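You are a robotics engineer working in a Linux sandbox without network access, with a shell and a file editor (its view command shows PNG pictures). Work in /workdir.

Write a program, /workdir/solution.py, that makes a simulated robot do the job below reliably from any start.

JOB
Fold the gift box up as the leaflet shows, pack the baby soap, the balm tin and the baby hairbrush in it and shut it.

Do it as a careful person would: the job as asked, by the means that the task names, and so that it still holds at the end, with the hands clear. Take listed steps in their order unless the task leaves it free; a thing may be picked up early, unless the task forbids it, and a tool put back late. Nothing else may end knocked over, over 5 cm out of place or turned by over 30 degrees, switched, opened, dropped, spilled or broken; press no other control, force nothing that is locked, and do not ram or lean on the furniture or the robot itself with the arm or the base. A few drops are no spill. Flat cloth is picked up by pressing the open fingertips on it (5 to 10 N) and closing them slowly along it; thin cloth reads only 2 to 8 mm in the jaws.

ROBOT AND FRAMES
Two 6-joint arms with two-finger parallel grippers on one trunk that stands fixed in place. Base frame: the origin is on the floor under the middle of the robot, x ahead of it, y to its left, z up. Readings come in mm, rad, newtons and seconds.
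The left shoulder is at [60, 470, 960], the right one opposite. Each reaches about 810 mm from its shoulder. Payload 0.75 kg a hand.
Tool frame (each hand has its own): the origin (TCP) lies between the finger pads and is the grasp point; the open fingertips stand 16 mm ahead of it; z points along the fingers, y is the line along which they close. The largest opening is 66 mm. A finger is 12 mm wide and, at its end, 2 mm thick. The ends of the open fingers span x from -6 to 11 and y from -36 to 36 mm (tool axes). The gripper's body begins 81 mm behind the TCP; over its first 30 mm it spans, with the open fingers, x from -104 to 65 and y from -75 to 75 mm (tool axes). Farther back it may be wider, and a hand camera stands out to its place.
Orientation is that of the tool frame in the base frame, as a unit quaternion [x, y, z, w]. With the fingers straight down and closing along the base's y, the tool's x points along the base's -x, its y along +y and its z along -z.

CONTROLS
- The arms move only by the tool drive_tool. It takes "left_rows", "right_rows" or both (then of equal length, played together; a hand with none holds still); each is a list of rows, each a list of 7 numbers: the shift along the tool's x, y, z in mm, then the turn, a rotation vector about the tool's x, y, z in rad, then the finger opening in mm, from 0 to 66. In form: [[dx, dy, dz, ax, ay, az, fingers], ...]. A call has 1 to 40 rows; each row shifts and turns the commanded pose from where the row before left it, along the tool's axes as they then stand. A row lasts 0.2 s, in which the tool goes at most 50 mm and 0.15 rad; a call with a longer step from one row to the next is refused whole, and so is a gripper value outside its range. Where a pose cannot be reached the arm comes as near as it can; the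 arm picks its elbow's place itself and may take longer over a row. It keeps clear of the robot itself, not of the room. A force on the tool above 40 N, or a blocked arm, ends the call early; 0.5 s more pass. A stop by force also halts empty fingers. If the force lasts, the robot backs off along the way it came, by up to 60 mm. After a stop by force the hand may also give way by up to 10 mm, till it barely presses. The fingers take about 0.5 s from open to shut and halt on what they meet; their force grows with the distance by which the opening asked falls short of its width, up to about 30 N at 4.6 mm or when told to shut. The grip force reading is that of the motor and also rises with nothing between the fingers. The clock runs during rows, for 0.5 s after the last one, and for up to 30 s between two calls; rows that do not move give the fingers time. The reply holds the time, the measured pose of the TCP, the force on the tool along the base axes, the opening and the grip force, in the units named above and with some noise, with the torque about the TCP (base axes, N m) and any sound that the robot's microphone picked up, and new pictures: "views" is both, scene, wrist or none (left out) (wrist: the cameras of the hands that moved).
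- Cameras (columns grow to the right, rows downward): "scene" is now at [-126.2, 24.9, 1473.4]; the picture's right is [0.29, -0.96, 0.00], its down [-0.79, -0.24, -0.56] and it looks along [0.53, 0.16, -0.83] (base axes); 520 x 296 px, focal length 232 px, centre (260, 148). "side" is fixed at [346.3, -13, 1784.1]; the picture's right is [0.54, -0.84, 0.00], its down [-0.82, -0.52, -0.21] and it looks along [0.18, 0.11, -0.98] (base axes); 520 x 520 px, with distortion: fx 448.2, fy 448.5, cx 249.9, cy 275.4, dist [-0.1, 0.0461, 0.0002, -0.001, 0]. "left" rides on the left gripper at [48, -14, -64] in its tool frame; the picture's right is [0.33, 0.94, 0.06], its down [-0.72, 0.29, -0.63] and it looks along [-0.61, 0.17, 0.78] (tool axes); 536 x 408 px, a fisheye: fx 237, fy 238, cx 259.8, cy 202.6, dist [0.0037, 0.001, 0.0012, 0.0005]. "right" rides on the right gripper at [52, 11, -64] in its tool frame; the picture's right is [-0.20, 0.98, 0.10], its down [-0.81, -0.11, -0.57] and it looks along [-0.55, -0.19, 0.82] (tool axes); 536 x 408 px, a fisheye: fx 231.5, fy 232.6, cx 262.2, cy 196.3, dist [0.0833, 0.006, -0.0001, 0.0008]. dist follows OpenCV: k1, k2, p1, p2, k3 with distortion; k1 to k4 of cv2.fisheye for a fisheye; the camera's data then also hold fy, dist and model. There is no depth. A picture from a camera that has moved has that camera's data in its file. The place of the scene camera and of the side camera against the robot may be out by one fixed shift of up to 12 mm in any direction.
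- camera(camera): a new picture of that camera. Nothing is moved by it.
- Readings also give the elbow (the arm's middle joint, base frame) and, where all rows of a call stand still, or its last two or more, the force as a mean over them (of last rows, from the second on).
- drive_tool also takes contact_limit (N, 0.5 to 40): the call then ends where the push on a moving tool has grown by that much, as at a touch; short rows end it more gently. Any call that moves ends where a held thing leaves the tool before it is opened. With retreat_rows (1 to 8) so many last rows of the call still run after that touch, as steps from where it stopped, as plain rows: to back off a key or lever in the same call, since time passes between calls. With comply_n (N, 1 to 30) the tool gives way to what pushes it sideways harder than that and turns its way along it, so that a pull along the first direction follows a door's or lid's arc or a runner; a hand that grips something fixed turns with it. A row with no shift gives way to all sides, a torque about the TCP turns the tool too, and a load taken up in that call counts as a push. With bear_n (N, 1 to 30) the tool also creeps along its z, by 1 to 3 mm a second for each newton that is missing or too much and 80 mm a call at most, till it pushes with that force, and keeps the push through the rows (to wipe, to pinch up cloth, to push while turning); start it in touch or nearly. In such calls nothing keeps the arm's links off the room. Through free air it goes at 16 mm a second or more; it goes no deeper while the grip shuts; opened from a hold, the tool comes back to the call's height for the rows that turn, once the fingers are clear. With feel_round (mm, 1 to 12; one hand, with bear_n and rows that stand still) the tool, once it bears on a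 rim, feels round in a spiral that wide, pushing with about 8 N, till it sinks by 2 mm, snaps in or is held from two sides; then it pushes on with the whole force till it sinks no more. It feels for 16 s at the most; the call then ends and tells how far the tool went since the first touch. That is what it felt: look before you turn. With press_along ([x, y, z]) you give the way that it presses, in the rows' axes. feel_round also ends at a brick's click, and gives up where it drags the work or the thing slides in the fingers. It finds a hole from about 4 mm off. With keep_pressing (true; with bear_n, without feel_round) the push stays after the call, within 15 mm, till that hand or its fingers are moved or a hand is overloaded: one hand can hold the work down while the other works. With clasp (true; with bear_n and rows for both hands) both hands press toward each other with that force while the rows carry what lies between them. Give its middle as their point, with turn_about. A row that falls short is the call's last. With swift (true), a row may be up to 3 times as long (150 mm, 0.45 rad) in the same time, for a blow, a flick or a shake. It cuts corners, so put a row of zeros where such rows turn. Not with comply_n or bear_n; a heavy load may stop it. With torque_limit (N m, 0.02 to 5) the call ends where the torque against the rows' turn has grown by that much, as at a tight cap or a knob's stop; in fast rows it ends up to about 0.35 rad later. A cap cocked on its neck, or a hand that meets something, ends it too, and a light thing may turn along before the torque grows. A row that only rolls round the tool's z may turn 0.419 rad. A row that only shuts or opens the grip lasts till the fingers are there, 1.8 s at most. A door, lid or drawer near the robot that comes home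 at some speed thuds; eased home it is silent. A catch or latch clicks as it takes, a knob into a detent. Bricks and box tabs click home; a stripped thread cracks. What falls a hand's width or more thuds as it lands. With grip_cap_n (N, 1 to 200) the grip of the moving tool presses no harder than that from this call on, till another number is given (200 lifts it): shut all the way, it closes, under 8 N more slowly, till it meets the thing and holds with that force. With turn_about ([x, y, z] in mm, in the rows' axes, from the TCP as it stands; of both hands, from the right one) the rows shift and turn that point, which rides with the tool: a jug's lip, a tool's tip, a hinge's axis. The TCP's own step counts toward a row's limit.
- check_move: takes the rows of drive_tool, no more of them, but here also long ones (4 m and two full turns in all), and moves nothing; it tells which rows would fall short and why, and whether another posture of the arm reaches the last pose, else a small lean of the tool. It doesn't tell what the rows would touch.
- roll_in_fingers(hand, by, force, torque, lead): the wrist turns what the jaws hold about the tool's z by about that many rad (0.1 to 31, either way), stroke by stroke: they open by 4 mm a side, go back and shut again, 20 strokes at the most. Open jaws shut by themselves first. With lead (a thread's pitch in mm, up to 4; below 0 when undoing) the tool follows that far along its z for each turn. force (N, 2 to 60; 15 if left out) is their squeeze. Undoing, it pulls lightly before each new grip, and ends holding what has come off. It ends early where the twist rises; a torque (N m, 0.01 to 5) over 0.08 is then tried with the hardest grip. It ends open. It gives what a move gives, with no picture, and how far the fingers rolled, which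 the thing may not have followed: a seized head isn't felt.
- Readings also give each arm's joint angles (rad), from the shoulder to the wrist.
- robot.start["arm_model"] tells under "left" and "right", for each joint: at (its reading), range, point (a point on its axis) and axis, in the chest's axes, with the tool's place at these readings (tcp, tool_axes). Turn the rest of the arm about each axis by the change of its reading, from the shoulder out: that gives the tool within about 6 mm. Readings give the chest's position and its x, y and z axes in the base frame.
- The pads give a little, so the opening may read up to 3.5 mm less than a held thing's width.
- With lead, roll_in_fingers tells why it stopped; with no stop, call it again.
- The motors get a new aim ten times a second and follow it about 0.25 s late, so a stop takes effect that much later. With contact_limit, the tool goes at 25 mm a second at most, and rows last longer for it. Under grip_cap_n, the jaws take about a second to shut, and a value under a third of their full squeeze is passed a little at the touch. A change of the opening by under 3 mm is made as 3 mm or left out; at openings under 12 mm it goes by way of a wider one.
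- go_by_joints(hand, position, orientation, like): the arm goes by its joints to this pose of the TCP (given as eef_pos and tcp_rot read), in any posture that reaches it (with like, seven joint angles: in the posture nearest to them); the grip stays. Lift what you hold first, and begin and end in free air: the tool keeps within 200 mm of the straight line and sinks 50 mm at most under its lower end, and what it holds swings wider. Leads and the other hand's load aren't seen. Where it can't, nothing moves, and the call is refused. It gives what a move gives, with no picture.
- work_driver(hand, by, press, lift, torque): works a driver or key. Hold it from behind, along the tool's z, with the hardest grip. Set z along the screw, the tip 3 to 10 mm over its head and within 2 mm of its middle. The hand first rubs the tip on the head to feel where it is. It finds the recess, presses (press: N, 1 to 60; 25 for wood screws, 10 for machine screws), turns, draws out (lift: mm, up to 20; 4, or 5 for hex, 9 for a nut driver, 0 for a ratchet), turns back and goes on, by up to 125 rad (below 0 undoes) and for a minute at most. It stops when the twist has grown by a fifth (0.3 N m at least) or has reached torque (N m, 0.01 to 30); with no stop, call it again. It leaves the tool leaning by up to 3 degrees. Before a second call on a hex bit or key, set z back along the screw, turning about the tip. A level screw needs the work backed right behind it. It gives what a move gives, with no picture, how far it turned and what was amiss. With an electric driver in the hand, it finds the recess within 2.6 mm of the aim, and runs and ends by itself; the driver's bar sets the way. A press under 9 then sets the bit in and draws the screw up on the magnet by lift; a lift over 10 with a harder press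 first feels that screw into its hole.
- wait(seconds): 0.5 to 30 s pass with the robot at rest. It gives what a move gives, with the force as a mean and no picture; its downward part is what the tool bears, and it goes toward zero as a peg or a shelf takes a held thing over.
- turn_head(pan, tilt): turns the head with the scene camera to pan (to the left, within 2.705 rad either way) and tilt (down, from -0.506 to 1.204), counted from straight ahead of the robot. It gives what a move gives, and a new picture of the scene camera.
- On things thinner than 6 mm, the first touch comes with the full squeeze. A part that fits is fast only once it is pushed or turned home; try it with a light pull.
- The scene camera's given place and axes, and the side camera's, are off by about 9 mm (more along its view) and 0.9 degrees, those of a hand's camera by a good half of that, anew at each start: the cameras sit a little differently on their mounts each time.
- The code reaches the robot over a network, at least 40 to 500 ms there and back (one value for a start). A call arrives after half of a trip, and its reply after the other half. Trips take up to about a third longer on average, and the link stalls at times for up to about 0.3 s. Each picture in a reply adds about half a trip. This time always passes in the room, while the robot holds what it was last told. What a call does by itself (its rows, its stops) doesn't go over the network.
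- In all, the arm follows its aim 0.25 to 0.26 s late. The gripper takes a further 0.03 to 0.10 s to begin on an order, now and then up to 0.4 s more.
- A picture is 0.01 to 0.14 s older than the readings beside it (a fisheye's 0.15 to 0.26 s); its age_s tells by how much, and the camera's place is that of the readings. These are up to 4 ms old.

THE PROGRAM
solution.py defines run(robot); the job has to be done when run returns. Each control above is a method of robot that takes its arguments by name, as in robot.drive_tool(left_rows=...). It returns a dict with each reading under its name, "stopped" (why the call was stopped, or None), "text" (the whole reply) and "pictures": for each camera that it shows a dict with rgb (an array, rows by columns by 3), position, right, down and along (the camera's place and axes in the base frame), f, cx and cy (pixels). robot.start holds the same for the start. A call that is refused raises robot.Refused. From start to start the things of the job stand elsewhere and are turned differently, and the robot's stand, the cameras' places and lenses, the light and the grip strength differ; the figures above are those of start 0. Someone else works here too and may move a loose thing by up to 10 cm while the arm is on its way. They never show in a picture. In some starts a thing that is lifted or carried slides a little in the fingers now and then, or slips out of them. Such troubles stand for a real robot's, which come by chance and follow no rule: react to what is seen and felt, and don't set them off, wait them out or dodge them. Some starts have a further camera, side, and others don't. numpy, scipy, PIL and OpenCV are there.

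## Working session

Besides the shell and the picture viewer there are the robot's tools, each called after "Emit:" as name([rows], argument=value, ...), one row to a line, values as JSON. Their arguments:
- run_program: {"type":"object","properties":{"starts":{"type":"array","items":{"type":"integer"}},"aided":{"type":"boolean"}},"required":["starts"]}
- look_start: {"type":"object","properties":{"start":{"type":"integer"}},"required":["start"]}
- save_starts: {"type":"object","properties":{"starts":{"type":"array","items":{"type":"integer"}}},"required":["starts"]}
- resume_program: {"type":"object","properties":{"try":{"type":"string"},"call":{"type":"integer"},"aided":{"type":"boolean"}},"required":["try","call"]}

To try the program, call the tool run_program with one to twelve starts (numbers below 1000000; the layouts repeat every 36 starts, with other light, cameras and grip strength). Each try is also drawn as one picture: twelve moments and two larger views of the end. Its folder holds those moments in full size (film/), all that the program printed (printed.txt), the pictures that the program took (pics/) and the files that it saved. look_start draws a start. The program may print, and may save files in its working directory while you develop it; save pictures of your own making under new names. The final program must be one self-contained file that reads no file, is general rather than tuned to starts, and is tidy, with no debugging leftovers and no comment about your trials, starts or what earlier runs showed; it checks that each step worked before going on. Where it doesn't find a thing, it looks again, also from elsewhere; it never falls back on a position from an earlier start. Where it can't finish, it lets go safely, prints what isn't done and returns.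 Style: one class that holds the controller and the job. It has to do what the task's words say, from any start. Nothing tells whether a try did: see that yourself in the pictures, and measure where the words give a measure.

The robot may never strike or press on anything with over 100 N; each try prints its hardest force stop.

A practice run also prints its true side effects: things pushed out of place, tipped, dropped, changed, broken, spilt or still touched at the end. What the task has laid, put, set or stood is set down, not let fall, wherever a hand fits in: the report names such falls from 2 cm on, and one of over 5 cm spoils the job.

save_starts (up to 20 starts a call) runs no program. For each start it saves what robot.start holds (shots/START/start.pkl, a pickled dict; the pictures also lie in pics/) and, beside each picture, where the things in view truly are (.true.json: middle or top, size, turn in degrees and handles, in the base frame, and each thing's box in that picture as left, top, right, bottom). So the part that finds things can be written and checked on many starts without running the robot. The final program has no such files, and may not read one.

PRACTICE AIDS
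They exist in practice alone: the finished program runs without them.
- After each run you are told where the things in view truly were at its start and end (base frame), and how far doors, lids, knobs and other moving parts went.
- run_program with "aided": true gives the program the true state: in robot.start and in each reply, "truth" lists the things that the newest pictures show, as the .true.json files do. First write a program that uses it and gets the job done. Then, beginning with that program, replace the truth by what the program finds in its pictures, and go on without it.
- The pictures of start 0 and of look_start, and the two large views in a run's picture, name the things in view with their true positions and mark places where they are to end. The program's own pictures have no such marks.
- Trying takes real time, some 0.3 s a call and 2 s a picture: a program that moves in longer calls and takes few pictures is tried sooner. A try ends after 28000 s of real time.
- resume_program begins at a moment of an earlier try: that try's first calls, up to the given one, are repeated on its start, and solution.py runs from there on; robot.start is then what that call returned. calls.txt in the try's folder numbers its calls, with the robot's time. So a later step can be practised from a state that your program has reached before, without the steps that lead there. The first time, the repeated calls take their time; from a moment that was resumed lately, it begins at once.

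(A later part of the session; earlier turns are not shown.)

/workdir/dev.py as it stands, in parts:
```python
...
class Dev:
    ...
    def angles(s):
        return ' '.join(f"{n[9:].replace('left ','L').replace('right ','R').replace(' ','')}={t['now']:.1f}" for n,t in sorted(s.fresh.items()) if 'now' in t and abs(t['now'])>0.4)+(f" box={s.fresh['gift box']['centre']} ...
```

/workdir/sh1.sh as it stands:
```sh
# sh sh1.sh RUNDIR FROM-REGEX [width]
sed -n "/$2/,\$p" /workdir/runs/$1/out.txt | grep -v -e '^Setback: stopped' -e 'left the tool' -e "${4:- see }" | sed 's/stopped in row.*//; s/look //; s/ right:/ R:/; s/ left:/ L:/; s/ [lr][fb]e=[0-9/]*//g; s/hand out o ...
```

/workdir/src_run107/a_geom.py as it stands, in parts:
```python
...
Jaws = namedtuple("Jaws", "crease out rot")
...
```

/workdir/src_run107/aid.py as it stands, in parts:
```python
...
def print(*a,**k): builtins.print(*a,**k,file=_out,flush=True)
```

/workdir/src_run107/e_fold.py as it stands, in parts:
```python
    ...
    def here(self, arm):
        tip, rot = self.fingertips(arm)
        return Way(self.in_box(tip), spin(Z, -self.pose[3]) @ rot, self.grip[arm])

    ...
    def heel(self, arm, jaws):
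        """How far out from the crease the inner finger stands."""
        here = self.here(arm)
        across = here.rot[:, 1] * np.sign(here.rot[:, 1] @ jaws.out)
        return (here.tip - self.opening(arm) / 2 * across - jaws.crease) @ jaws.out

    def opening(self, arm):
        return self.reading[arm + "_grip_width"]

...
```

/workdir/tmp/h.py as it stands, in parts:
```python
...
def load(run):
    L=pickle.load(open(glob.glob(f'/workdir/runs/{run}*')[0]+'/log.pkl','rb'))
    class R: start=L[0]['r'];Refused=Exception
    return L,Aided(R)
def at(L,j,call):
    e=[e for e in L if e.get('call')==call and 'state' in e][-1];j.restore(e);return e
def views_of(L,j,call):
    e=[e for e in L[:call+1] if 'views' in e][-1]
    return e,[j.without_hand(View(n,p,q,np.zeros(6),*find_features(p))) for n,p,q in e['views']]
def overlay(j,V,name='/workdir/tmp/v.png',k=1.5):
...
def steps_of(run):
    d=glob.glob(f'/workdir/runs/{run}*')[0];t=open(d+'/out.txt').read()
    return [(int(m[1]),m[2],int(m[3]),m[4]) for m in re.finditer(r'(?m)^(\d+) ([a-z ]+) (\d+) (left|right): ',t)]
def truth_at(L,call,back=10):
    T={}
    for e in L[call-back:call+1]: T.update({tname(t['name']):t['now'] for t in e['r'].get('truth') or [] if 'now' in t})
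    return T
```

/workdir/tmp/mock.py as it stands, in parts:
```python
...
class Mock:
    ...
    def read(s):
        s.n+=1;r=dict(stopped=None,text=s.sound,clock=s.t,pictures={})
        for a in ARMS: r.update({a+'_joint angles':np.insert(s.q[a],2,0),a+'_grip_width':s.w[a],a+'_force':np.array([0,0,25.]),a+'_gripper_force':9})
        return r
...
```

```bash
cd /workdir && cat src/b_pix.py | sed -n 1,175p
```

```text
# A picture with its own small error of pose and what was found in it: rims of dark things (pixel and outward
# normal), the dots on the card's cut edges, and for each pixel how much it speaks for card.
View = namedtuple("View", "name picture joints nudge rims dots card")


def to_pixels(picture, d):
    """Pixels of directions given in the camera's axes."""
    side = np.linalg.norm(d[..., :2], axis=-1, keepdims=True) + 1e-9
    if picture.get("model") == "fisheye":
        angle = np.arctan2(side, d[..., 2:])
        radius = angle * np.polyval([*picture["dist"][::-1], 1], np.minimum(angle, 1.6) ** 2)
    else:
        radius = side / np.maximum(d[..., 2:], 0.1 * side)
    return d[..., :2] * radius / side * [picture["f"], picture.get("fy", picture["f"])] + [picture["cx"], picture["cy"]]


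def to_rays(picture, pixels):
    """Directions, in the camera's axes, of pixels."""
    flat = (pixels - [picture["cx"], picture["cy"]]) / [picture["f"], picture.get("fy", picture["f"])]
    angles = np.linspace(0, 1.46, 600)
    radii = (to_pixels(picture, np.c_[np.sin(angles), 0 * angles, np.cos(angles)])[:, 0] - picture["cx"]) / picture["f"]
    angle = np.interp(np.linalg.norm(flat, axis=-1, keepdims=True), radii, angles)
    return np.concatenate([unit(flat) * np.sin(angle), np.cos(angle)], -1)


def camera_axes(picture):
    return Rotation.from_matrix(np.c_[picture["right"], picture["down"], picture["along"]]).as_matrix()


def sample(image, pixels, outside=0):
    return map_coordinates(image, [pixels[..., 1], pixels[..., 0]], order=0, cval=outside)


def disc(size):
    return cv2.getStructuringElement(cv2.MORPH_ELLIPSE, (size, size))


def find_rims(dark, light):
    """Where a mask ends against something lighter, to a fraction of a pixel, with the outward normals."""
    rims = [np.zeros((0, 4))]
    for contour in cv2.findContours(dark, cv2.RETR_LIST, cv2.CHAIN_APPROX_NONE)[0]:
        if len(contour) >= 30:
            points = contour[:, 0].astype(float)
            along = unit(np.roll(points, -4, 0) - np.roll(points, 4, 0))
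            rims.append(np.c_[points, -along[:, 1], along[:, 0]][::3])
    rims, steps = np.vstack(rims), np.arange(-4, 5.1, 0.5)
    across = rims[:, None, :2] + steps[:, None] * rims[:, None, 2:]
    profile = map_coordinates(light, [across[..., 1], across[..., 0]], order=1)
    rise = np.maximum(profile[:, 2:] - profile[:, :-2], 0)
    weight = np.maximum(rise - 0.6 * rise.max(1, keepdims=True), 0) + 1e-9
    offset = weight @ steps[1:-1] / weight.sum(1)
    rims[:, :2] += offset[:, None] * rims[:, 2:]
    return rims[(profile[:, -4:].min(1) > 1.5 * profile[:, :3].mean(1) + 28) & (abs(offset) < 3)]


def find_features(picture):
    rgb = cv2.GaussianBlur(picture["rgb"].astype(np.float32), (0, 0), 0.7)
    red, green, blue = np.moveaxis(rgb, 2, 0)
    close_up = picture.get("model") == "fisheye"
    plain = cv2.morphologyEx(red, cv2.MORPH_OPEN, disc(7 if close_up else 1))
    teal = (green - red) / (green + red + 20) > 0.17
    dark = teal | (plain < np.maximum(22, 0.38 * cv2.dilate(plain, disc(11))))
    dark = cv2.morphologyEx(dark.astype(np.uint8), cv2.MORPH_OPEN, disc(3))
    brown = cv2.morphologyEx(cv2.GaussianBlur(red - 0.35 * green, (0, 0), 0.8), cv2.MORPH_TOPHAT, disc(9))
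    dots = (brown == cv2.dilate(brown, np.ones((1, 5)))) | (brown == cv2.dilate(brown, np.ones((5, 1))))
    dots &= (brown > np.maximum(12, 0.55 * cv2.dilate(brown, disc(5)))) & close_up
    dots &= cv2.morphologyEx(dark, cv2.MORPH_CLOSE, disc(11)) > 0
    dots &= (cv2.dilate(teal.astype(np.uint8), disc(25)) > 0) & (np.indices(red.shape).sum(0) % 2 == 0)
    card = np.where(dark, np.where(teal, 1.0, 0.0), np.clip((25 - plain) / 30, -1, 0)).astype(np.float32)
    rims = find_rims(dark, plain)
    shadow = close_up & (sample(2 * red - green - blue, rims[:, :2] - 4 * rims[:, 2:]) > 6)
    return rims[~shadow], np.argwhere(dots)[:, ::-1].astype(float), card


def card_edges():
    """The edges of each panel's two faces and of its middle layer: panel, layer, both ends, and whether it is dotted."""
    edges = []
    for (index, (name, panel)), layer in product(enumerate(PANELS.items()), (-1, 1, 0)):
        for a, b in zip(panel.outline, np.roll(panel.outline, -1, 0)):
            dotted = not layer and abs(a[0] + b[0]) > 200 and abs(a[1] - b[1]) > abs(a[0] - b[0])
            edges.append((index, layer, *a, layer * CARD / 2, *b, layer * CARD / 2, dotted))
    return np.array(edges)


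EDGES = card_edges()
EDGE_STEPS = np.ceil(np.linalg.norm(EDGES[:, 5:8] - EDGES[:, 2:5], axis=1) / 8).astype(int)
STEP_EDGE = np.repeat(np.arange(len(EDGES)), EDGE_STEPS)
STEP_SHARE = np.concatenate([np.arange(count) / count for count in EDGE_STEPS])[:, None]
LOOPS = np.split(np.arange(len(STEP_EDGE)), np.flatnonzero(np.diff(EDGES[STEP_EDGE, 1])) + 1)
NEXT_STEP = np.concatenate([np.roll(loop, -1) for loop in LOOPS])
TWIN_STEP = np.concatenate([LOOPS[i + (1, -1, 0)[i % 3]] for i in range(len(LOOPS))])      # on the other face


def edge_ends(pose, angles):
    rots, shifts = (np.array(part)[EDGES[:, 0].astype(int)] for part in zip(*panel_frames(pose, angles).values()))
    return np.einsum("nij,nkj->kni", rots, EDGES[:, 2:8].reshape(-1, 2, 3)) + shifts


def edge_points(ends):
    return ends[0, STEP_EDGE] * (1 - STEP_SHARE) + ends[1, STEP_EDGE] * STEP_SHARE


def draw_card(picture, place, axes, ends):
    """The pixels that the card covers, and its edges as short pieces between pixels."""
    pixels = to_pixels(picture, (edge_points(ends) - place) @ axes)
    cover, fixed = np.zeros(picture["rgb"].shape[:2], np.uint8), np.round(16 * pixels).astype(np.int32)
    for loop in LOOPS:
        cv2.fillPoly(cover, [fixed[loop]], 1, shift=4)
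    return cover, np.stack([pixels, pixels[NEXT_STEP]], 1)


def pair_up(points, normals, pieces, outward, gate):
    """For the points that lie within a gate of a piece that faces their way: their numbers and the pieces'."""
    if not len(points) or not len(pieces):
        return np.zeros(0, int), np.zeros(0, int)
    tree = cKDTree(np.c_[pieces.mean(1), (gate + 8) * outward])
    near = tree.query(np.c_[points, (gate + 8) * normals], range(1, min(4, len(pieces)) + 1))[1]
    along, off = pieces[near, 1] - pieces[near, 0], points[:, None] - pieces[near, 0]
    off -= along * np.clip((off * along).sum(-1) / ((along ** 2).sum(-1) + 1e-9), 0, 1)[..., None]
    gap = np.hypot(np.linalg.norm(off, axis=-1), 1.5 * gate * np.linalg.norm(normals[:, None] - outward[near], axis=-1))
    kept = np.flatnonzero(gap.min(1) < gate)
    return kept, near[kept, gap[kept].argmin(1)]


def match_card(view, place, axes, ends, gate):
    """The rays of the rims and dots that lie near an edge of the card as it is believed to be, and those edges."""
    cover, pieces = draw_card(view.picture, place, axes, ends)
    outward = unit(pieces[:, 1] - pieces[:, 0]) @ [[0, 1], [-1, 0]]
    beside = pieces.mean(1) + np.array([1.5, 4, -1.5, -4])[:, None, None] * outward
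    ahead, behind = sample(cover, beside, 1).reshape(2, 2, -1).any(1)
    outward[ahead] *= -1
    outer, dotted = np.flatnonzero((ahead != behind) & (EDGES[STEP_EDGE, 1] != 0)), np.flatnonzero(EDGES[STEP_EDGE, 8])
    outer = outer[((pieces[outer] - pieces[TWIN_STEP[outer]]).mean(1) * outward[outer]).sum(1) >= 0]
    rims, at_rims = pair_up(view.rims[:, :2], view.rims[:, 2:], pieces[outer], outward[outer], gate)
    dots, at_dots = pair_up(view.dots, 0 * view.dots, pieces[dotted], 0 * outward[dotted], gate)
    rays = to_rays(view.picture, np.vstack([view.rims[rims, :2], view.dots[dots]]))
    return rays, STEP_EDGE[np.r_[outer[at_rims], dotted[at_dots]]]


def off_edges(view, place, axes, ends, rays):
    """By how many pixels rays pass the edges with these ends."""
    return view.picture["f"] * (unit(np.cross(ends[0] - place, ends[1] - place)) @ axes * rays).sum(1)


def finger_outline(picture, place, axes):
    """Points along the outline of the open fingers' ends, in the tool frame, and their outward normals in a picture."""
    points, normals = [], []
    for side in (1, -1):
        corners = np.array([(x + slope * back, side * (33 + y + flare * back), 16 - back) for (x, slope), (y, flare), back
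                            in product(((-1.3, -0.349), (8.4, 0.209)), ((0, 0.08), (1.56, 0.416)), (0, 35))])
        seen = (corners - place) @ axes
        hull = corners[cv2.convexHull(np.float32(seen[:, :2] / seen[:, 2:]), returnPoints=False).ravel()]
        for a, b in zip(hull, np.roll(hull, -1, 0)):
            if max(a[2], b[2]) > 0:
                line = np.linspace(a, b, int(np.linalg.norm(b - a)) + 2)
                points.append((line[1:] + line[:-1]) / 2)
                normals.append(unit(np.diff(to_pixels(picture, (line - place) @ axes), axis=0)) @ [[0, -1], [1, 0]])
    return np.vstack(points), np.vstack(normals)


SLOTS = np.array([(side * x, -84.3, 0) for side in (-1, 1) for x in range(29, 67, 3)])
NUDGE = (0.5, 0.5, 0.5, 0.002, 0.002, 0.002)
# How a hinge, or a chain of hinges, may stand after it was worked on.
CHAIN = ("front wall", "wall top", "inner wall")
ROLLED = dict.fromkeys(CHAIN, 90.0)
TRAY = dict.fromkeys((*CHAIN, *FRONT, *EARS), 90.0)
GUESSES = {name: [{name: angle} for angle in np.arange(-60.0 if "ear" in name else 0.0, 121, 2.5)] for name in PANELS}
GUESSES["front wall"] = [ROLLED] + [dict(zip(CHAIN, (front, share * bend, (1 - share) * bend))) for front, bend, share
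                                    in product(np.arange(0.0, 77, 4), range(0, 161, 8), (0.05, 0.3, 0.55)) if bend > 150 * share - 8]
GUESSES["back wall"] = [{"back wall": back, "lid": lid} for back, lid in product(np.arange(0.0, 91, 2.5), np.arange(0.0, 97, 6))]
GUESSES["floor"] = [{"floor": angle * up, "back wall": angle * (1 - up)} for angle, up in product(np.arange(0.0, 56, 1.5), (0, 1))]
ROUGH_GUESSES = {
    **{(name,): [{"floor": 34.0, "back wall": 0.0}] + [{"floor": 0.0, "back wall": back} for back in (15.0, 32.0)]
```

```bash
cd /workdir && export OMP_NUM_THREADS=1 && cat > tmp/v1.py <<'EOF'
exec(open('/workdir/tmp/h.py').read())
L,j=load(sys.argv[1]);c=int(sys.argv[2]);at(L,j,c);e,V=views_of(L,j,c);overlay(j,V,k=1.3)
print(truth_at(L,c))
EOF
python tmp/v1.py 107_start221 1012
```

```text
{'flap': 31.5, 'lid': -0.5, 'right wing': 96.3, 'left wing': 95.0, 'back wall': 35.4, 'right back ear': 93.0, 'left back ear': 91.8, 'right side': 89.2, 'left side': 89.2, 'wall top': 87.8, 'left front ear': 89.6, 'front wall': 89.4, 'inner wall': 91.4}
```

View /workdir/tmp/v.png

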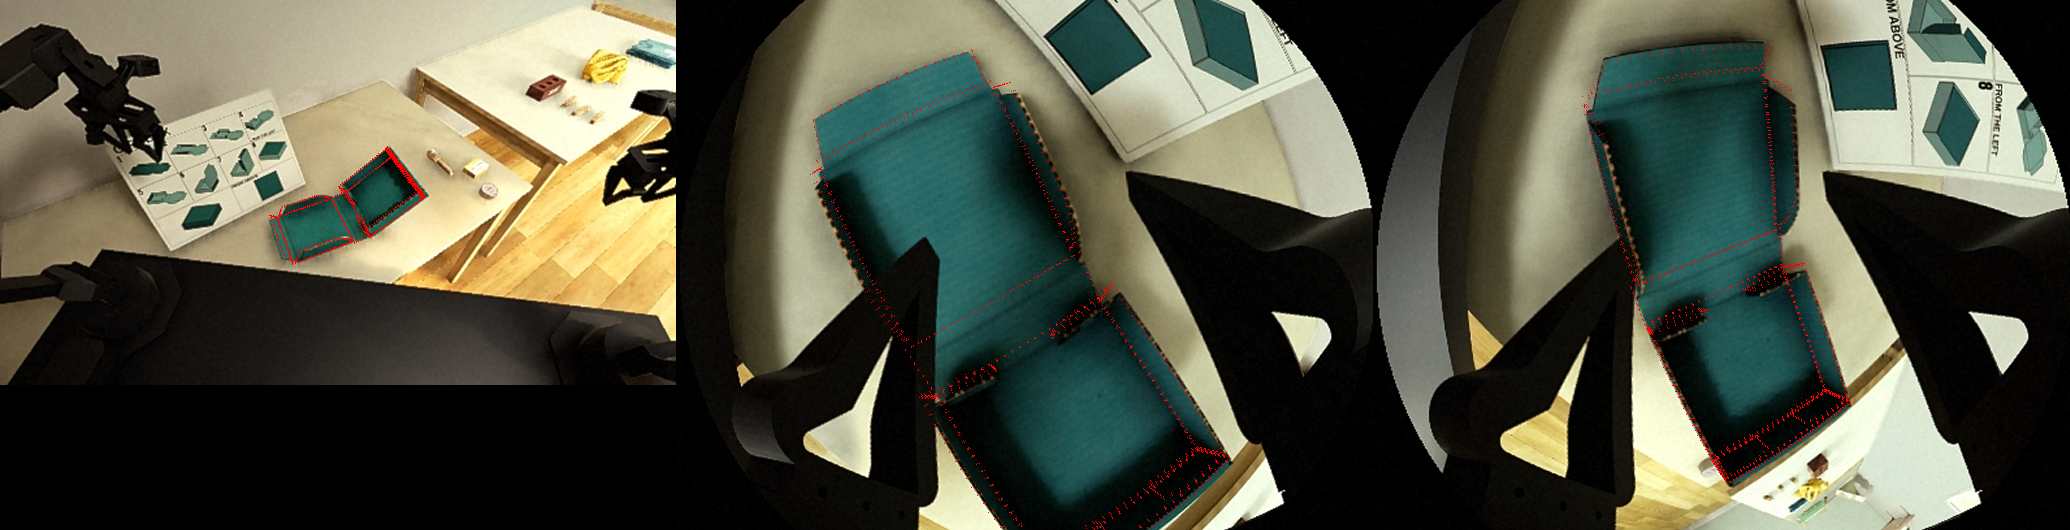

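```bash
cd /workdir && export OMP_NUM_THREADS=1 && cat > tmp/c13.py <<'EOF'
# flap bites: felt angle vs truth ; saves flap looks
exec(open('/workdir/tmp/h.py').read())
keep=[]
for run in sys.argv[1:]:
    L,j=load(run);out=[]
    looks=[e['call'] for e in L if e.get('mark')=='look']
    for end,title,cost,arm in steps_of(run):
        if title!='flap': continue
        c=max(x for x in looks if x<end);at(L,j,c);n=min(x for x in looks if x>end)
        est=j.angles['flap']
        idx=[i for i in range(c+3,end) if 'left_force' in L[i]['r']]
        i=min(idx,key=lambda i:L[i]['r'][arm+'_grip_width']);j.reading=L[i]['r']
        jaws=Jaws(313.8*Y,Y,None);h=j.heel(arm,jaws);o=j.opening(arm);a=j.here(arm).rot[:,1];tilt=np.arctan(a[2]/a[1])
        th=np.degrees(tilt+np.arccos(np.clip((o+h*np.cos(tilt))/42.2,-1,1)))
        at(L,j,n);T=truth_at(L,n)
        out.append(f"h{h:.0f} o{o:.0f} t{np.degrees(tilt):.0f} felt{th:.0f} -> {T.get('flap',-99):.0f} (seen {j.angles['flap']:.0f})")
        e=[e for e in L[:n+1] if 'views' in e][-1];keep.append((run,n,e['before'],e['views'],e['moved'],T))
    print(run[-3:],' | '.join(out));del L
pickle.dump(keep,open('/workdir/tmp/flaplooks.pkl','wb'))
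EOF
python tmp/c13.py $(ls runs | grep -E '^(103|107)_')
```

```text
180 
182 h-10 o47 t35 felt57 -> 23 (seen 21) | h-19 o45 t34 felt81 -> 39 (seen 39) | h-24 o23 t35 felt121 -> 64 (seen 69)
188 h-13 o51 t34 felt51 -> 25 (seen 23) | h-16 o44 t34 felt78 -> 38 (seen 40) | h-25 o24 t34 felt120 -> 57 (seen 44)
190 h-7 o44 t34 felt58 -> 20 (seen 9) | h-17 o45 t35 felt77 -> 34 (seen 15) | h-20 o41 t21 felt80 -> 40 (seen 41) | h-28 o26 t34 felt121 -> 67 (seen 68)
195 h-7 o45 t35 felt56 -> 21 (seen 10) | h-17 o45 t34 felt77 -> 35 (seen 42) | h-27 o25 t34 felt121 -> 59 (seen 50)
196 h-13 o47 t35 felt64 -> 24 (seen 14) | h-19 o45 t34 felt80 -> 38 (seen 40) | h-25 o26 t35 felt117 -> 62 (seen 62)
207 h-16 o41 t14 felt67 -> 4 (seen 4) | h-5 o44 t34 felt51 -> 22 (seen 22) | h-21 o40 t33 felt91 -> 45 (seen 29)
213 h-14 o52 t34 felt54 -> 24 (seen 27) | h-19 o39 t34 felt91 -> 45 (seen 43)
216 h-11 o49 t34 felt53 -> 23 (seen 17) | h-20 o42 t34 felt86 -> 43 (seen 43)
218 h-19 o52 t35 felt64 -> 26 (seen 35) | h-13 o28 t35 felt101 -> 49 (seen 49)
220 h-5 o44 t34 felt53 -> 19 (seen 5) | h-9 o41 t34 felt71 -> 33 (seen 9) | h-19 o43 t34 felt84 -> 42 (seen 11) | h-21 o42 t21 felt79 -> 43 (seen 44)
221 h-17 o51 t35 felt65 -> 25 (seen 31) | h-10 o34 t35 felt87 -> 32 (seen 65)
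228 h-15 o49 t35 felt65 -> 24 (seen 13) | h-16 o44 t34 felt77 -> 38 (seen 37) | h-26 o24 t35 felt122 -> 65 (seen 65)
233 h-7 o44 t35 felt61 -> 20 (seen 12) | h-16 o45 t34 felt74 -> 35 (seen 36) | h-23 o22 t35 felt120 -> 65 (seen 69)
234 h-9 o46 t35 felt60 -> 22 (seen 18) | h-20 o42 t34 felt88 -> 45 (seen 44)
235 h-13 o48 t35 felt63 -> 23 (seen 19) | h-13 o44 t34 felt74 -> 35 (seen 34) | h-24 o20 t34 felt123 -> 67 (seen 69)
237 h-18 o41 t14 felt70 -> 0 (seen 1) | h-5 o42 t35 felt61 -> 20 (seen 15) | h-18 o47 t34 felt75 -> 36 (seen 35) | h-25 o22 t34 felt122 -> 67 (seen 67)
238 h-15 o40 t34 felt84 -> 18 (seen 12) | h-17 o47 t34 felt73 -> 36 (seen 36) | h-26 o24 t34 felt120 -> 66 (seen 67)
239 h-8 o46 t34 felt56 -> 20 (seen 9) | h-15 o45 t34 felt73 -> 34 (seen 36) | h-24 o22 t35 felt122 -> 64 (seen 64)
240 h-11 o45 t35 felt66 -> 22 (seen 14) | h-17 o46 t34 felt77 -> 37 (seen 39) | h-28 o26 t34 felt121 -> 65 (seen 66)
```

```bash
cd /workdir && cat ed.py xr.py && tail -15 x2.py && cat src/f_slide.py
```

```text
import re
def sub(f,a,b,n=1):
    s=open('/workdir/src/'+f).read();assert s.count(a)>=1,('missing',a[:60]);assert n!=1 or s.count(a)==1,('many',a[:60]);open('/workdir/src/'+f,'w').write(s.replace(a,b))
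def put(f,name,text):
    """replace def/assignment `name` (method or top level) by text"""
    s=open('/workdir/src/'+f).read();m=re.search(r'^( *)(def %s\(|%s = )'%(name,name),s,re.M);assert m,name
    k=len(m[1]);e=re.search(r'^ {0,%d}[^ \n})\]]'%k,s[m.end():],re.M);i=s.index('\n',m.end())+1
    e=re.search(r'^ {0,%d}[^ \n})\]]'%k,s[i:],re.M);end=i+e.start() if e else len(s)
    old=s[m.start():end];tail=old[len(old.rstrip('\n')):]
    open('/workdir/src/'+f,'w').write(s[:m.start()]+(text.strip('\n')+tail if text else '')+s[end:])
def run(robot):
    j=None
    for run_,call in RESUMES:
        L=pickle.load(open(f'/workdir/runs/{run_}/log.pkl','rb'));t=[e['r'] for e in L[:call+1] if 'left_eef_pos' in e['r']][-1];del L
        if all(np.abs(np.subtract(t[a+'_eef_pos'],robot.start[a+'_eef_pos'])).max()<3 for a in ARMS): j=Aided(robot,(run_,call));break
    try: body(j,run_,call)
    except Exception:
        import traceback;print(traceback.format_exc()[-300:])
    j.save()
        import traceback;print(traceback.format_exc()[-300:])
    j.save()

RESUMES=[('103_start207',666)]
def body(j,run_,call):
    j.last_step=('fold the flap',1)
    try: j.fold_and_pack()
    except SystemError: pass
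    j.last_step=None
    def down():
        j.tow(j.plan_tow(np.zeros(4),j.angles['floor']));print('down',end=' ');j.look('floor')
    down();j.tow(j.plan_tow(np.zeros(4),-42));print('up',end=' ');j.look('floor')
    if j.tipped(): down()
    j.tries['tip the tray up']=2
    j.fold_and_pack()

    # ---- Sliding the box over the table

    def plan_stroke(self, arm, spots, step):
        """The best (cost, ways) to press on one of these spots (cost, x, y) and take it through a step of the box's pose."""
        shift, options = step[:3] @ spin(Z, self.pose[3]), []
        for own, *spot in spots:
            force = np.interp(np.linalg.norm(spot - self.in_box(SHOULDER[arm])[:2]), (230, 450), (12, 19))   # stiff when drawn in
            for cost, (above, down), _ in self.holds(arm, [spot]):
                tips = [spin(Z, t * step[3]) @ down.tip + t * shift for t in np.linspace(0, 1, 4)]
                pushes = force * (0.5 * unit(np.gradient(tips, axis=0)) - Z)
                if self.borne(tips[-1]):
                    options.append((own + cost, [above, *[Way(tip, down.rot, 0.0, push) for tip, push in zip(tips, pushes)]], None))
        rated = self.rate(arm, options, self.standing())
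        return (rated[0][0], rated[0][1][1]) if rated else (np.inf, None)

    def plan_slide(self, gap):
        """Strokes that take the box some of the way: of both hands, which can turn it too, or of one."""
        flat = set(PANELS) - set(self.standing())
        ends = {"right": (("inner wall", -170), ("front wall", -116), ("floor", -30), ("floor", 40)),
                "left": (("lid", 280), ("lid", 220))}
        ahead, plans = unit(gap[:3]) @ spin(Z, self.pose[3]), []
        middle = [(abs(np.cross(ahead, [x, y - BALANCE, 0])[2]) / 8 + np.hypot(x, y - BALANCE) / 60
                   + max(0, -ahead @ [x, y - BALANCE, 0]) / 10, x, y)
                  for x, y in product((-65, -30, 0, 30, 65), (-55, -20, 15, 50, 68, 116, 170, 230)) if y < 90 or "lid" in flat]
        for share in (1, 0.7, 0.4):
            both = {arm: self.plan_stroke(arm, [(n + abs(x) / 50, x, y) for n, (name, y) in enumerate(ends[arm])
                                                for x in (-50, 0, 50) if name in flat], share * gap) for arm in ARMS}
            for own, strokes in [(0, both)] + [(1 + 60 * abs(gap[3]), {arm: self.plan_stroke(arm, middle, share * gap * [1, 1, 0, 0])})
                                               for arm in ARMS]:
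                plans.append((own + 25 * (1 - share) + max(cost for cost, _ in strokes.values()), strokes))
        cost, strokes = min(plans, key=lambda plan: plan[0])
        if np.isinf(cost):
            raise Setback("the box is out of reach")
        return {arm: ways for arm, (_, ways) in strokes.items()}

    def stroke(self, gap):
        strokes = self.plan_slide(gap)
        for arm, ways in strokes.items():
            higher = self.hold_down(arm, ways[:2], -ways[1].push[2])
            strokes[arm] = [shifted(way, higher) for way in ways[1:]]
        self.move({arm: ways[:1] for arm, ways in strokes.items()})
        self.move(strokes, pace=6)
        self.withdraw(*strokes)

    def plan_tow(self, gap, sink):
        """A hand that takes the tray by a wall through a step of its pose, and down by an angle."""
        shift, options = np.r_[gap[:3] @ spin(Z, self.pose[3]), gap[3]], []
        for share in (1,) if sink else (1, 0.7, 0.4):
            frames = [panel_frames(t * shift, {"floor": self.angles["floor"] - t * sink})["floor"] for t in np.linspace(0, share, 5)]
            for (x, y, heading, most), sway, roll in product(WALL_GRASPS, np.linspace(-1, 1, 7), (90, -90)):
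                ways = [Way(at + axes @ [x, y, 33], axes @ pointing(heading, 0, sway * most, roll)) for axes, at in frames]
                ends = [[shifted(ways[k], by * frames[k][0][:, 2])._replace(grip=32.0) for by in (0, 45)] for k in (0, -1)]
                cost = 25 * (1 - share) + abs(x) / 30 + 8 * (1 + ways[2].rot[2, 2])
                options.append((cost, ends[0][::-1] + ways + ends[1], None))
        return self.choose(options)

    def tow(self, plan, *_):
        """Take a finished wall between the fingers, and the box along."""
        _, arm, (_, (above, around, *ways, _, away), _) = plan
        self.park(OTHER[arm])
        self.reach(arm, above)
        self.settle(arm, within=2.5)
        self.move({arm: [around]}, pace=15)
        self.shut_on(arm, around, 12)
        self.move({arm: [way._replace(push=-2 * Z) for way in ways]}, pace=8)
        self.move({arm: [self.here(arm)._replace(grip=away.grip)] * 3 + [away]}, pace=15, grip_cap_n=FIRM)

    def shove(self, gap):
        if self.rolled():
            gap = np.r_[gap[:3], np.clip(gap[3], -0.5, 0.5)]
            self.tow(self.plan_tow(gap, 0))
            self.pose = self.pose + gap / 2                   # until it is seen
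        else:
            self.stroke(gap)

    def slide_box(self, goal):
        for within in range(12, 40, 4):
            self.clear_way(np.linspace(self.pose, goal, 6))
            self.park_both()
            self.attempt(self.shove, (goal - self.pose) * [1, 1, 0, 1])
            view = self.head_view()
            self.find_box(view)
            self.find_things(view)
            if np.linalg.norm((goal - self.pose) * [1, 1, 0, 150]) < within:
                return
        raise Setback("the box does not slide as it should")

    def berths(self):
        """Poses in which the box lies safely on the table, clear of the leaflet, and how far from handy each is."""
        poses = np.array(list(product(range(340, 501, 15), range(-160, 161, 20), [self.pose[2]], np.radians(range(-30, 46, 15)))))
        turns = np.swapaxes(spin(Z, poses[:, 3]), 1, 2)
        footing = self.on_table(poses[:, None, :3] + np.array(list(product((-80, 80), (-60, 250), [0]))) @ turns).min(1)
        outline = poses[:, None, :3] + edge_points(edge_ends(np.zeros(4), self.angles))[::7] @ turns
        room = cKDTree(self.leaflet).query(outline, distance_upper_bound=60)[0].min(1)
        costs = np.hypot((poses[:, 0] - 408 - 100 * poses[:, 3]) / 20, (poses[:, 1] - 20) / 35) + 6 * abs(poses[:, 3])
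        costs += np.maximum(10 - footing, 0) / 3 + np.maximum(50 - room, 0) / 15 + np.maximum(390 - poses[:, 0], 0) / 12
        able = (footing > -25) & (room > 12)
        return poses[able], costs[able]

    def cost_at(self, pose, step):
        """How hard a step would be with the box in a pose and nothing loose round it."""
        here, things = self.pose, self.things
        self.pose, self.things = pose, {}
        try:
            return step.plan(*step.details)[0]
        except Setback:
            return np.inf
        finally:
            self.pose, self.things = here, things

    def bring_within_reach(self, step):
        """Slide the box where a step is much easier there than here."""
        poses, costs = self.berths()
        best, goal = self.cost_at(self.pose, step) - 14, None
        costs = costs + np.linalg.norm((poses - self.pose) * [1, 1, 0, 200], axis=1) / 40
        for k in np.argsort(costs)[:400]:
            if costs[k] + 4 >= best:
                break
            if (cost := costs[k] + self.cost_at(poses[k], step)) < best:
                best, goal = cost, poses[k]
        if goal is not None:
            self.slide_box(goal)
            self.look()
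```

```bash
cd /workdir && sh sh1.sh 107_start220 'back wall' 130 | head -32; echo ======; sh sh1.sh 107_start228 'cal' 130 | awk '$1<1200 || $1!~/^[0-9]/' | grep -v -E 'ear [0-9]|side [0-9]' | head -70
```

```text
843 back wall 4 R: 855 floor=33
864 right wing 10 L: 874 rw=1
887 right wing 11 L: 897 rw=3
898 tow from 434,1,745,-16 gap -19,19,0,1 1 left
910 tow from 376,27,745,-36 gap 39,-7,-0,21 1 left
919 tow from 384,61,745,-39 gap 31,-41,-0,24 1 left
930 tow from 383,58,745,-38 gap 32,-38,-0,23 1 left
940 tow from 383,59,745,-38 gap 32,-39,-0,23 1 left
949 tow from 384,61,745,-39 gap 31,-41,-0,24 1 left
959 tow from 382,52,745,-38 gap 33,-32,-0,23 1 left
968 right wing 4 L: Setback: the box does not slide as it should
978 d(34,-35,0,23) rs=95/91 rw=3
984 tip the tray up 2 L: 993 d(1,5,-0,0) floor=36 rs=92
1007 right wing 4 L: 1017 d(-3,0,-0,0) rw=23/20
1030 right wing 3 L: 1039 rw=33
1051 right wing 2 L: 1060 rw=69
1071 right wing 2 L: 1080 rw=97
1091 left wing 1 L: 1100 lw=1
1112 left wing 2 L: 1121 lw=24 rw=99/95
1131 left wing 2 L: 1140 lw=49/47 rw=99/95
1150 left wing 2 L: 1159 lw=85/82 rw=99/95
1173 left wing 2 L: 1182 lw=97
1196 flap 0 L: 1205 wt=91/87 rw=101/95 flap=5/19
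1219 flap 0 L: 1228 wt=91/87 rw=101/95 flap=9/33
1241 flap 0 L: 1250 wt=91/87 rw=100/95 flap=11/42
1259 flap 0 L: 1268 wt=91/87 rw=100/95 flap=44
1276 set the tray down 2 L: 1285 floor=-0 ls=93/90 wt=90/86 bw=29/33 lid=3/-1 rw=96
1299 pack the brush 2 R: Setback: the brush is not in the hand
1311 wt=90/86 bw=29/33 lid=3/-1
1341 laid brush 398,-0,-15
1341 pack the brush 2 R: 1350 wt=90/86 bw=28/33 lid=4/-1
1371 laid soap 461,64,75
======
71 cal 364,273,742,-24 err -3,4,-1 1.3,0.4,0.3,-5.4,3.2,5.7 8,1,2 0.5,-0.1,0.1,1.0,-0.6,-0.3 5,-1,-1 cpu 6
111 laid brush 390,-350,0
157 laid soap 530,-350,0
175 laid tin 290,-290,315
178 slide from 364,273,742,-24 gap 36,-253,0,24 l(0,280)241 r(0,-170)288
195 slide from 375,51,742,-8 gap 25,-31,-0,8 l(0,280)32 r(0,-170)60
271 cal 401,20,743,1 err -1,4,-0 1.1,0.4,0.3,-5.4,3.2,5.3 7,-1,1 0.3,-0.1,-0.1,0.8,-0.4,-0.1 1,0,-0 cpu 50
384 set the right side upright 2 L: 394 rs=88/86-24-22
413 set the right side upright 1 L: 423 rs=94/93-41-39/-40
528 set the left side upright 4 L: 538 d(3,0,0,-1) ls=88-29-27
555 set the left side upright 3 L: 565 ls=94-40-39
679 inner wall 8 R: 688 iw=10
710 raise the front wall 1 R: 720 d(4,1,0,1) fw=45 wt=-4/1 iw=20/16
797 roll the inner wall in 5 R: 807 fw=90 wt=90/77 iw=90/102
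   ! 811 heard: click, click
818 press the tabs home 0 R: 827 fw=90
865 back wall 3 R: 875 floor=38
886 right wing 2 L: 895 d(-3,0,-0,1) rw=20
908 right wing 2 L: 917 rw=37
929 right wing 2 L: 938 rw=75
949 right wing 2 L: 958 rw=98
970 left wing 9 L: 979 d(-4,0,-0,0) lw=1
980 tow from 394,33,743,6 gap 6,-13,0,-6 1 left
998 look
1011 left wing 2 L: 1020 lw=25
1031 left wing 2 L: 1040 lw=48/46
1051 left wing 2 L: 1060 lw=83/80
1071 left wing 2 L: 1080 lw=97
1094 flap 0 L: 1103 fw=83 lw=100/97 rw=101/97 flap=13/24
1114 flap 0 L: 1123 rw=100/97 flap=37
1123 roll the inner wall in 0 L: Setback: out of reach
1134 fw=89 flap=32/38
1146 press the tabs home 2 R: 1155 d(-10,0,-0,-5) floor=31/36 ls=119/89 rs=104/89 fw=90 flap=32/38
1166 press the tabs home 2 R: 1175 floor=27/36 ls=117/89 rs=120/89 fw=90 rw=95/97 flap=32/38
1187 press the tabs home 3 R: 1196 d(2,-5,-0,1) floor=26/36 ls=87/89 rs=121/89 fw=90 rw=91/97 flap=32/38
The box is folded, packed and shut.
end 1468 cpu 472
```

```bash
cd /workdir && sed -n 174,182p src/b_pix.py; sh sh1.sh 107_start239 'raise the front' 130 XXX | grep -v -e wing -e ' flap' | head -60; cat src/g_pack.py
```

```text
ROUGH_GUESSES = {
    **{(name,): [{"floor": 34.0, "back wall": 0.0}] + [{"floor": 0.0, "back wall": back} for back in (15.0, 32.0)]
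       for name in ("floor", "left wing", "right wing", "flap")},
    ("front wall",): [ROLLED, dict(zip(CHAIN, (45.0, 1.0, 23.0))), dict(zip(CHAIN, (55.0, 40.0, 70.0)))],
    ("back wall",): [{"back wall": back, "lid": lid} for back, lid in
                     np.array([(12, 0), (25, 0), (38, 0), (50, 0), (50, 20), (50, 40), (65, 50), (80, 60), (85, 75), (89, 92.0)])],
}


586 raise the front wall 1 R: 596 d(4,3,0,2) ls=76/72 fw=43 wt=-6/1 iw=27/18
604 true the right side 0 L: 615 d(8,2,0,0) rs=90 wt=-7/1 iw=25/18
620 true the left side 0 L: 629 d(-15,1,-0,0) ls=89 wt=-6/1 iw=24/18
647 roll the inner wall in 9 R: Setback: the card jams
661 fw=55/52 wt=23/35 iw=33/24
710 roll the inner wall in 9 R: 720 ls=94/89 fw=89 wt=86/77 iw=90/102
   ! 723 heard: click, click
730 press the tabs home 0 R: 739 ls=94/89 fw=89
776 back wall 3 R: 786 floor=39 ls=90
893 tow from 398,31,746,9 gap 2,-11,0,-9 1 left
910 rw=101/97
1064 set the tray down 3 L: 1073 floor=0 bw=31/34 lid=3/-1
1078 see brush 394,-372,316 0.74 err 7,-1,1
1082 see brush 394,-372,316 0.73 err 7,-1,1
1097 pack the brush 1 R: Setback: the thing has slipped out of the fingers
1109 bw=29/34 lid=4/-1
1116 see brush 392,-372,308 0.73 err 5,-1,1
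1119 see brush 392,-372,306 0.73 err 5,-1,-1
1128 pack the brush 1 R: Setback: the brush is not in the hand
1140 bw=29/34 lid=4/-1
1146 see brush 388,-370,306 0.66 err 3,1,-3
1149 see brush 392,-372,308 0.73 err 6,-0,-1
1157 pack the brush 1 R: Setback: the brush is not in the hand
1169 bw=29/34 lid=5/-1
1175 see brush 390,-373,310 0.75 err 4,-2,1
1178 see brush 390,-373,310 0.73 err 4,-2,1
1194 laid brush 392,-12,177
1194 pack the brush 1 R: 1203 d(2,8,0,-0) bw=29/34 lid=5/-1
1206 see brush 396,-8,174 0.80 err -3,-1,1
1210 see soap 476,-330,226 0.76 err 6,5,1
1223 laid soap 366,73,267
1223 pack the soap 1 R: 1232 bw=28/34 lid=5/-1
1235 see soap 363,69,268 0.83 err -3,2,1
1235 see brush 398,-6,174 0.81 err -2,-2,1
1239 see tin 313,-408,0 0.70 err 5,-0
1253 laid tin 432,80,267
1253 pack the tin 2 R: 1262 bw=29/34 lid=5/-1
1265 see soap 365,70,268 0.77 err -2,4,1
1265 see tin 434,79,0 0.74 err 1,2
1265 see brush None 0.51 
1265 see brush None 0.51 
1271 see brush 398,-6,172 0.77 err -2,-2,-1
The box is folded, packed and shut.
end 1313 cpu 365

    # ---- Carrying the loose things

    def adopt(self, name, found, least, believed):
        """Know a thing by the best of these sightings, if it is good enough. One at the believed place needs less."""
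        scores = [score + 0.1 * (believed is not None and np.linalg.norm(thing.centre - believed.centre) < 20)
                  for score, thing in found]
        if max(scores, default=0) > least:
            self.things[name] = found[np.argmax(scores)][1]

    def find_things(self, view):
        """Follow the things on the table in a view of the head, and search for those whose place is not known."""
        for name, thing in list(self.things.items()):
            if name not in self.packed:
                found = self.sightings(view, name, thing.centre, (220, 220), 4, headings(name, 15))
                self.adopt(name, [f for f in found if np.linalg.norm(f[1].centre - thing.centre) < 130], 0.46, thing)
        for name in SIZES:
            if name not in self.things:
                self.search(name)

    def spot(self, view, name, place, least):
        """Whether a hand's view shows a thing at or near a place. The thing is then known as seen there."""
        believed, found = self.things.pop(name, None), []
        for _, rough in self.sightings(view, name, place, (150, 150), 3, headings(name, 10))[:2]:
            found += self.sightings(view, name, rough.centre, (90, 90), 1.5, rough.heading + np.arange(-6, 7, 2))[:1]
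        self.adopt(name, found, least, believed)
        return name in self.things

    def close_look(self, name, place, aside, least):
        centre = self.in_box(place)
        if not self.spot(self.hand_view(centre + aside + 190 * Z, centre + 50 * RING), name, place, least):
            raise Setback(f"no {name} is seen at {place[:2].round()}")

    def search(self, name, *places):
        """Look closely for a thing: at these places, where the head sees something like it, in the box, and all over."""
        middle = np.array([480, 0, self.pose[2]])
        likely = [thing.centre for _, thing in self.sightings(self.head_view(), name, middle, (300, 620), 4, headings(name, 15))]
        places = (*places, *likely[:3], self.pose[:3], *middle + list(product((-150, 80), (-120, 120, -360, 360), [0])))
        for (aside, least), place in product(((ZERO, 0.56), (50 * Y - 70 * X, 0.47)), places):
            if self.attempt(self.close_look, name, place, aside, least):
                return
        raise Setback(f"the {name} is not to be found")

    def grasps(self, name):
        """For each hand and each tilt of it, the best (cost, way) to take a thing."""
        thing, options = self.things[name], []
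        centre, heading = self.in_box(thing.centre), thing.heading - np.degrees(self.pose[3])
        along, sways = turn(Z, heading) @ X, (0, 10, 18, 25, 31, 37) if name == "brush" else (0, 8, 14)
        for about, lean, sway in product(range(0, 360, 30 if name == "tin" else 180), range(-45, 46, 9), {*sways, *np.negative(sways)}):
            rot = pointing(heading + about, lean, sway)
            height = overhang(rot) + GRIP_WIDTH[name] / 2 * abs(rot[2, 1]) + 2.5 * (name != "brush")
            tip = np.r_[centre[:2], GRIP_HEIGHT[name]] + rot[:, 2] * (height - GRIP_HEIGHT[name]) / rot[2, 2]
            if name == "brush":                               # by the handle, clear of the head's flare
                tip -= (5 + 10 * max(0, -rot[:, 2] @ along)) * along
            grasp = Way(tip, rot, min(66.0, GRIP_WIDTH[name] + 24))
            options.append(((lean / 25) ** 2 + (sway / 10) ** 2, [drawn_back(grasp), shifted(grasp, 40 * Z), grasp], (lean, sway)))
        del self.things[name]
        best = {arm: {tilt: (cost, ways[-1]) for cost, (_, ways, tilt), _ in self.rate(arm, options, self.standing())[::-1]}
                for arm in ARMS}
        self.things[name] = thing
        return best

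    def plan_carry(self, name, places, arms=ARMS):
        """The best (cost, arm, grasp, release, thing as laid) that take a thing to one of these places (cost, thing)."""
        grasps, thing, plans = self.grasps(name), self.things.pop(name), []
        for arm in arms:
            near = sorted((place for place in places if np.linalg.norm(place[1].centre - SHOULDER[arm]) < 720), key=lambda p: p[0])
            options = []
            for (cost, grasp), (own, laid) in product(grasps[arm].values(), near[:60] + near[60::19]):
                rot = turn(Z, laid.heading - thing.heading)
                tip = rot @ (grasp.tip - self.in_box(thing.centre)) + self.in_box(laid.centre)
                release = Way(tip, rot @ grasp.rot, GRIP_WIDTH[name] + 12)
                options.append((cost + own, [shifted(release, 70 * Z), release], (grasp, release, laid)))
            plans += [(cost, arm, *option[2]) for cost, option, _ in self.rate(arm, options, self.standing())[:1]]
        self.things[name] = thing
        if not plans:
            raise Setback(f"the {name} is out of reach")
        return min(plans, key=lambda plan: plan[0])

    def hover(self, name, places):
        """Bring an open hand over a thing and follow it until it is seen to lie as planned."""
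        for _ in range(4):
            _, arm, grasp, _, _ = self.plan_carry(name, places)
            self.park(OTHER[arm])
            self.reach(arm, drawn_back(grasp))
            before = self.things[name].centre
            if not self.spot(self.snap(arm), name, before, 0.52):
                self.search(name, before)
            if np.linalg.norm(self.things[name].centre - before) < 15:
                self.park(OTHER[arm])
                return self.plan_carry(name, places, [arm])
        raise Setback(f"the {name} does not lie still")

    def shut_on(self, arm, way, force):
        """Shut the jaws gently, until they stand."""
        for _ in range(8):
            before = self.opening(arm)
            self.move({arm: [way._replace(grip=0.0)] * 4}, grip_cap_n=force)
            if before - self.opening(arm) < 2:
                break
        return self.opening(arm)

    def set_down(self, arm, way, lift, width):
        held = way._replace(grip=0.0)
        self.reach(arm, shifted(held, lift))
        self.settle(arm, within=2.5)
        for ways in ([shifted(held, 12 * Z)], [held._replace(push=-1.5 * Z)]):
            if self.opening(arm) < width / 2:
                raise Setback("the thing has slipped out of the fingers")
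            self.move({arm: ways}, pace=12)
        self.carrying = None
        self.move({arm: [way._replace(grip=min(66.0, width + 14))] * 3}, grip_cap_n=FIRM)
        self.withdraw(arm, by=80)

    def carry(self, name, places):
        _, arm, grasp, release, laid = self.hover(name, places)
        lift, raised = (72 if self.standing() else 40) * Z, abs(grasp.rot[2, 1]) * (grasp.grip - GRIP_WIDTH[name]) / 2 * Z
        nearer = ZERO
        if abs(grasp.rot[2, 1]) > 0.35:                       # so slanted a grip may not last, so it first draws the thing in
            room = self.room_from([self.pose], outline_of(self.things[name]))
            nearer = -np.clip(room - 10, 0, 40) * unit(grasp.rot[:, 2] * [1, 1, 0])
        self.reach(arm, shifted(grasp, 55 * Z))
        self.move({arm: [shifted(grasp, raised + 28 * Z)]})
        self.settle(arm, within=2)
        self.move({arm: [shifted(grasp, raised)]}, pace=10)
        width = self.shut_on(arm, grasp._replace(push=-1.5 * Z), GENTLE)
        del self.things[name]
        self.packed.discard(name)
        if not -13 < width - GRIP_WIDTH[name] < 8:
            raise Setback(f"the {name} is not in the hand")
        self.carrying = arm
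        try:
            self.move({arm: [shifted(grasp, nearer + by)._replace(grip=0.0) for by in (ZERO, 15 * Z, lift)]}, pace=15)
            self.set_down(arm, release, lift, width)
        except Setback:
            if self.carrying and self.shut_on(arm, self.here(arm), GENTLE) > width / 2:
                self.withdraw(arm, by=40)
                self.set_down(arm, grasp, lift, width)
            raise
        finally:
            self.carrying = None
        self.things[name] = laid

    def places(self, name, centres, turns):
        """A thing as it would lie at these centres and headings, its outlines, and its room from the other things."""
        laid = [Thing(centre + SIZES[name][2] / 2 * Z, heading, np.array(SIZES[name])) for centre, heading in product(centres, turns)]
        outlines = np.array([outline_of(thing)[::2] for thing in laid])
        gaps = [distance_to(thing, outlines) for other, thing in self.things.items() if other != name]
        return laid, outlines, np.min([cKDTree(self.leaflet).query(outlines)[0], *gaps], axis=(0, 2))

    def room_from(self, poses, points):
        return np.min([card_distance(points, panel_frames(pose, self.angles | {"floor": 0})) for pose in poses], axis=(0, -1))

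    def places_aside(self, name, poses):
        """Free places on the table; the better the clearer of these poses of the box and the nearer the right hand."""
        centres = level_grid(np.array([470, -250, self.pose[2] - 1]), (220, 280), 20).reshape(-1, 3)
        laid, outlines, room = self.places(name, centres[self.on_table(centres) > 35], range(0, 360, 45))
        edge, in_way = self.on_table(outlines).min(1), self.room_from(poses, outlines)
        costs = crowding(edge) + crowding(room - 5) + crowding(self.room_from([self.pose], outlines) - 5)
        costs += np.interp(in_way, (20, 28, 70), (40, 6, 0)) + np.linalg.norm(outlines.mean(1)[:, :2] - [400, -360], axis=1) / 40
        return [place for place in zip(costs, laid) if np.isfinite(place[0])]

    def clear_way(self, poses, room=14):
        """Put aside what would lie close to the box in these poses."""
        for _ in range(8):
            in_way = [name for name, thing in self.things.items()
                      if name not in self.contents() and self.room_from(poses, outline_of(thing)) < room]
            if not in_way:
                return
            name = min(in_way, key=lambda name: self.things[name].centre[1])
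            self.attempt(self.carry, name, self.places_aside(name, poses))
            self.find_things(self.head_view())
        raise Setback("there is no room for the box")

    def inset(self, outlines):
        """How far outlines lie within the part of the floor that the wings and the flap leave free, along x and y."""
        return (FREE_FLOOR[1] - abs(self.in_box(outlines)[..., :2] - FREE_FLOOR[0])).min(-2)

    def places_inside(self, name):
        """Free places in the box; the better the farther in a corner, while there is more to pack."""
        centres = self.pose[:3] + level_grid(np.r_[FREE_FLOOR[0], CARD / 2], (56, 56), 4).reshape(-1, 3) @ spin(Z, self.pose[3]).T
        laid, outlines, room = self.places(name, centres, np.degrees(self.pose[3]) + np.arange(0, 360, 30 if name == "tin" else 90))
        inset, more = self.inset(outlines), len(SIZES) - len(self.packed | {name})
        costs = np.where(inset.min(1) < 0, np.inf, crowding(2 * room - 5) + more * inset.sum(1) / 4)
        return [place for place in zip(costs, laid) if np.isfinite(place[0])]

    def plan_pack(self, _):
        corner = [(cost, [Way(np.full(3, 45.0), rot)], None) for rot, cost in zip(ANY_TURNS, ANY_COSTS)]
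        return self.choose(corner, self.standing(), ["right"])

    def pack(self, _, name):
        """Take a thing into the box, or nearer to the right hand where no hand reaches both."""
        if name not in self.things:
            self.search(name)
        self.carry(name, self.places_inside(name) + [(cost + 60, laid) for cost, laid in self.places_aside(name, [self.pose])])

    def lying_inside(self, slack):
        return {name for name, thing in self.things.items() if self.inset(outline_of(thing)).min() > -slack}

    def contents(self):
        return self.packed | self.lying_inside(40) if self.rolled() else self.packed

    def check_contents(self):
        """See whether the things that should be in the open box lie well there."""
        inside = [name for name in SIZES if name in self.contents()]
        if inside and self.angles["back wall"] + self.angles["lid"] < 70:
            view = self.hand_view(200 * Z, 70 * RING)
            self.things = {name: thing for name, thing in self.things.items() if name not in inside}
            for name in 2 * inside:                           # each stands out better once the others are known
                if name not in self.things:
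                    self.spot(view, name, self.pose[:3], 0.56)
            for name in inside:
                if name not in self.things:
                    self.search(name, self.pose[:3])
            self.packed = {name for name in SIZES if name in self.lying_inside(11 + 2 * self.tries[f"pack the {name}"])}
```

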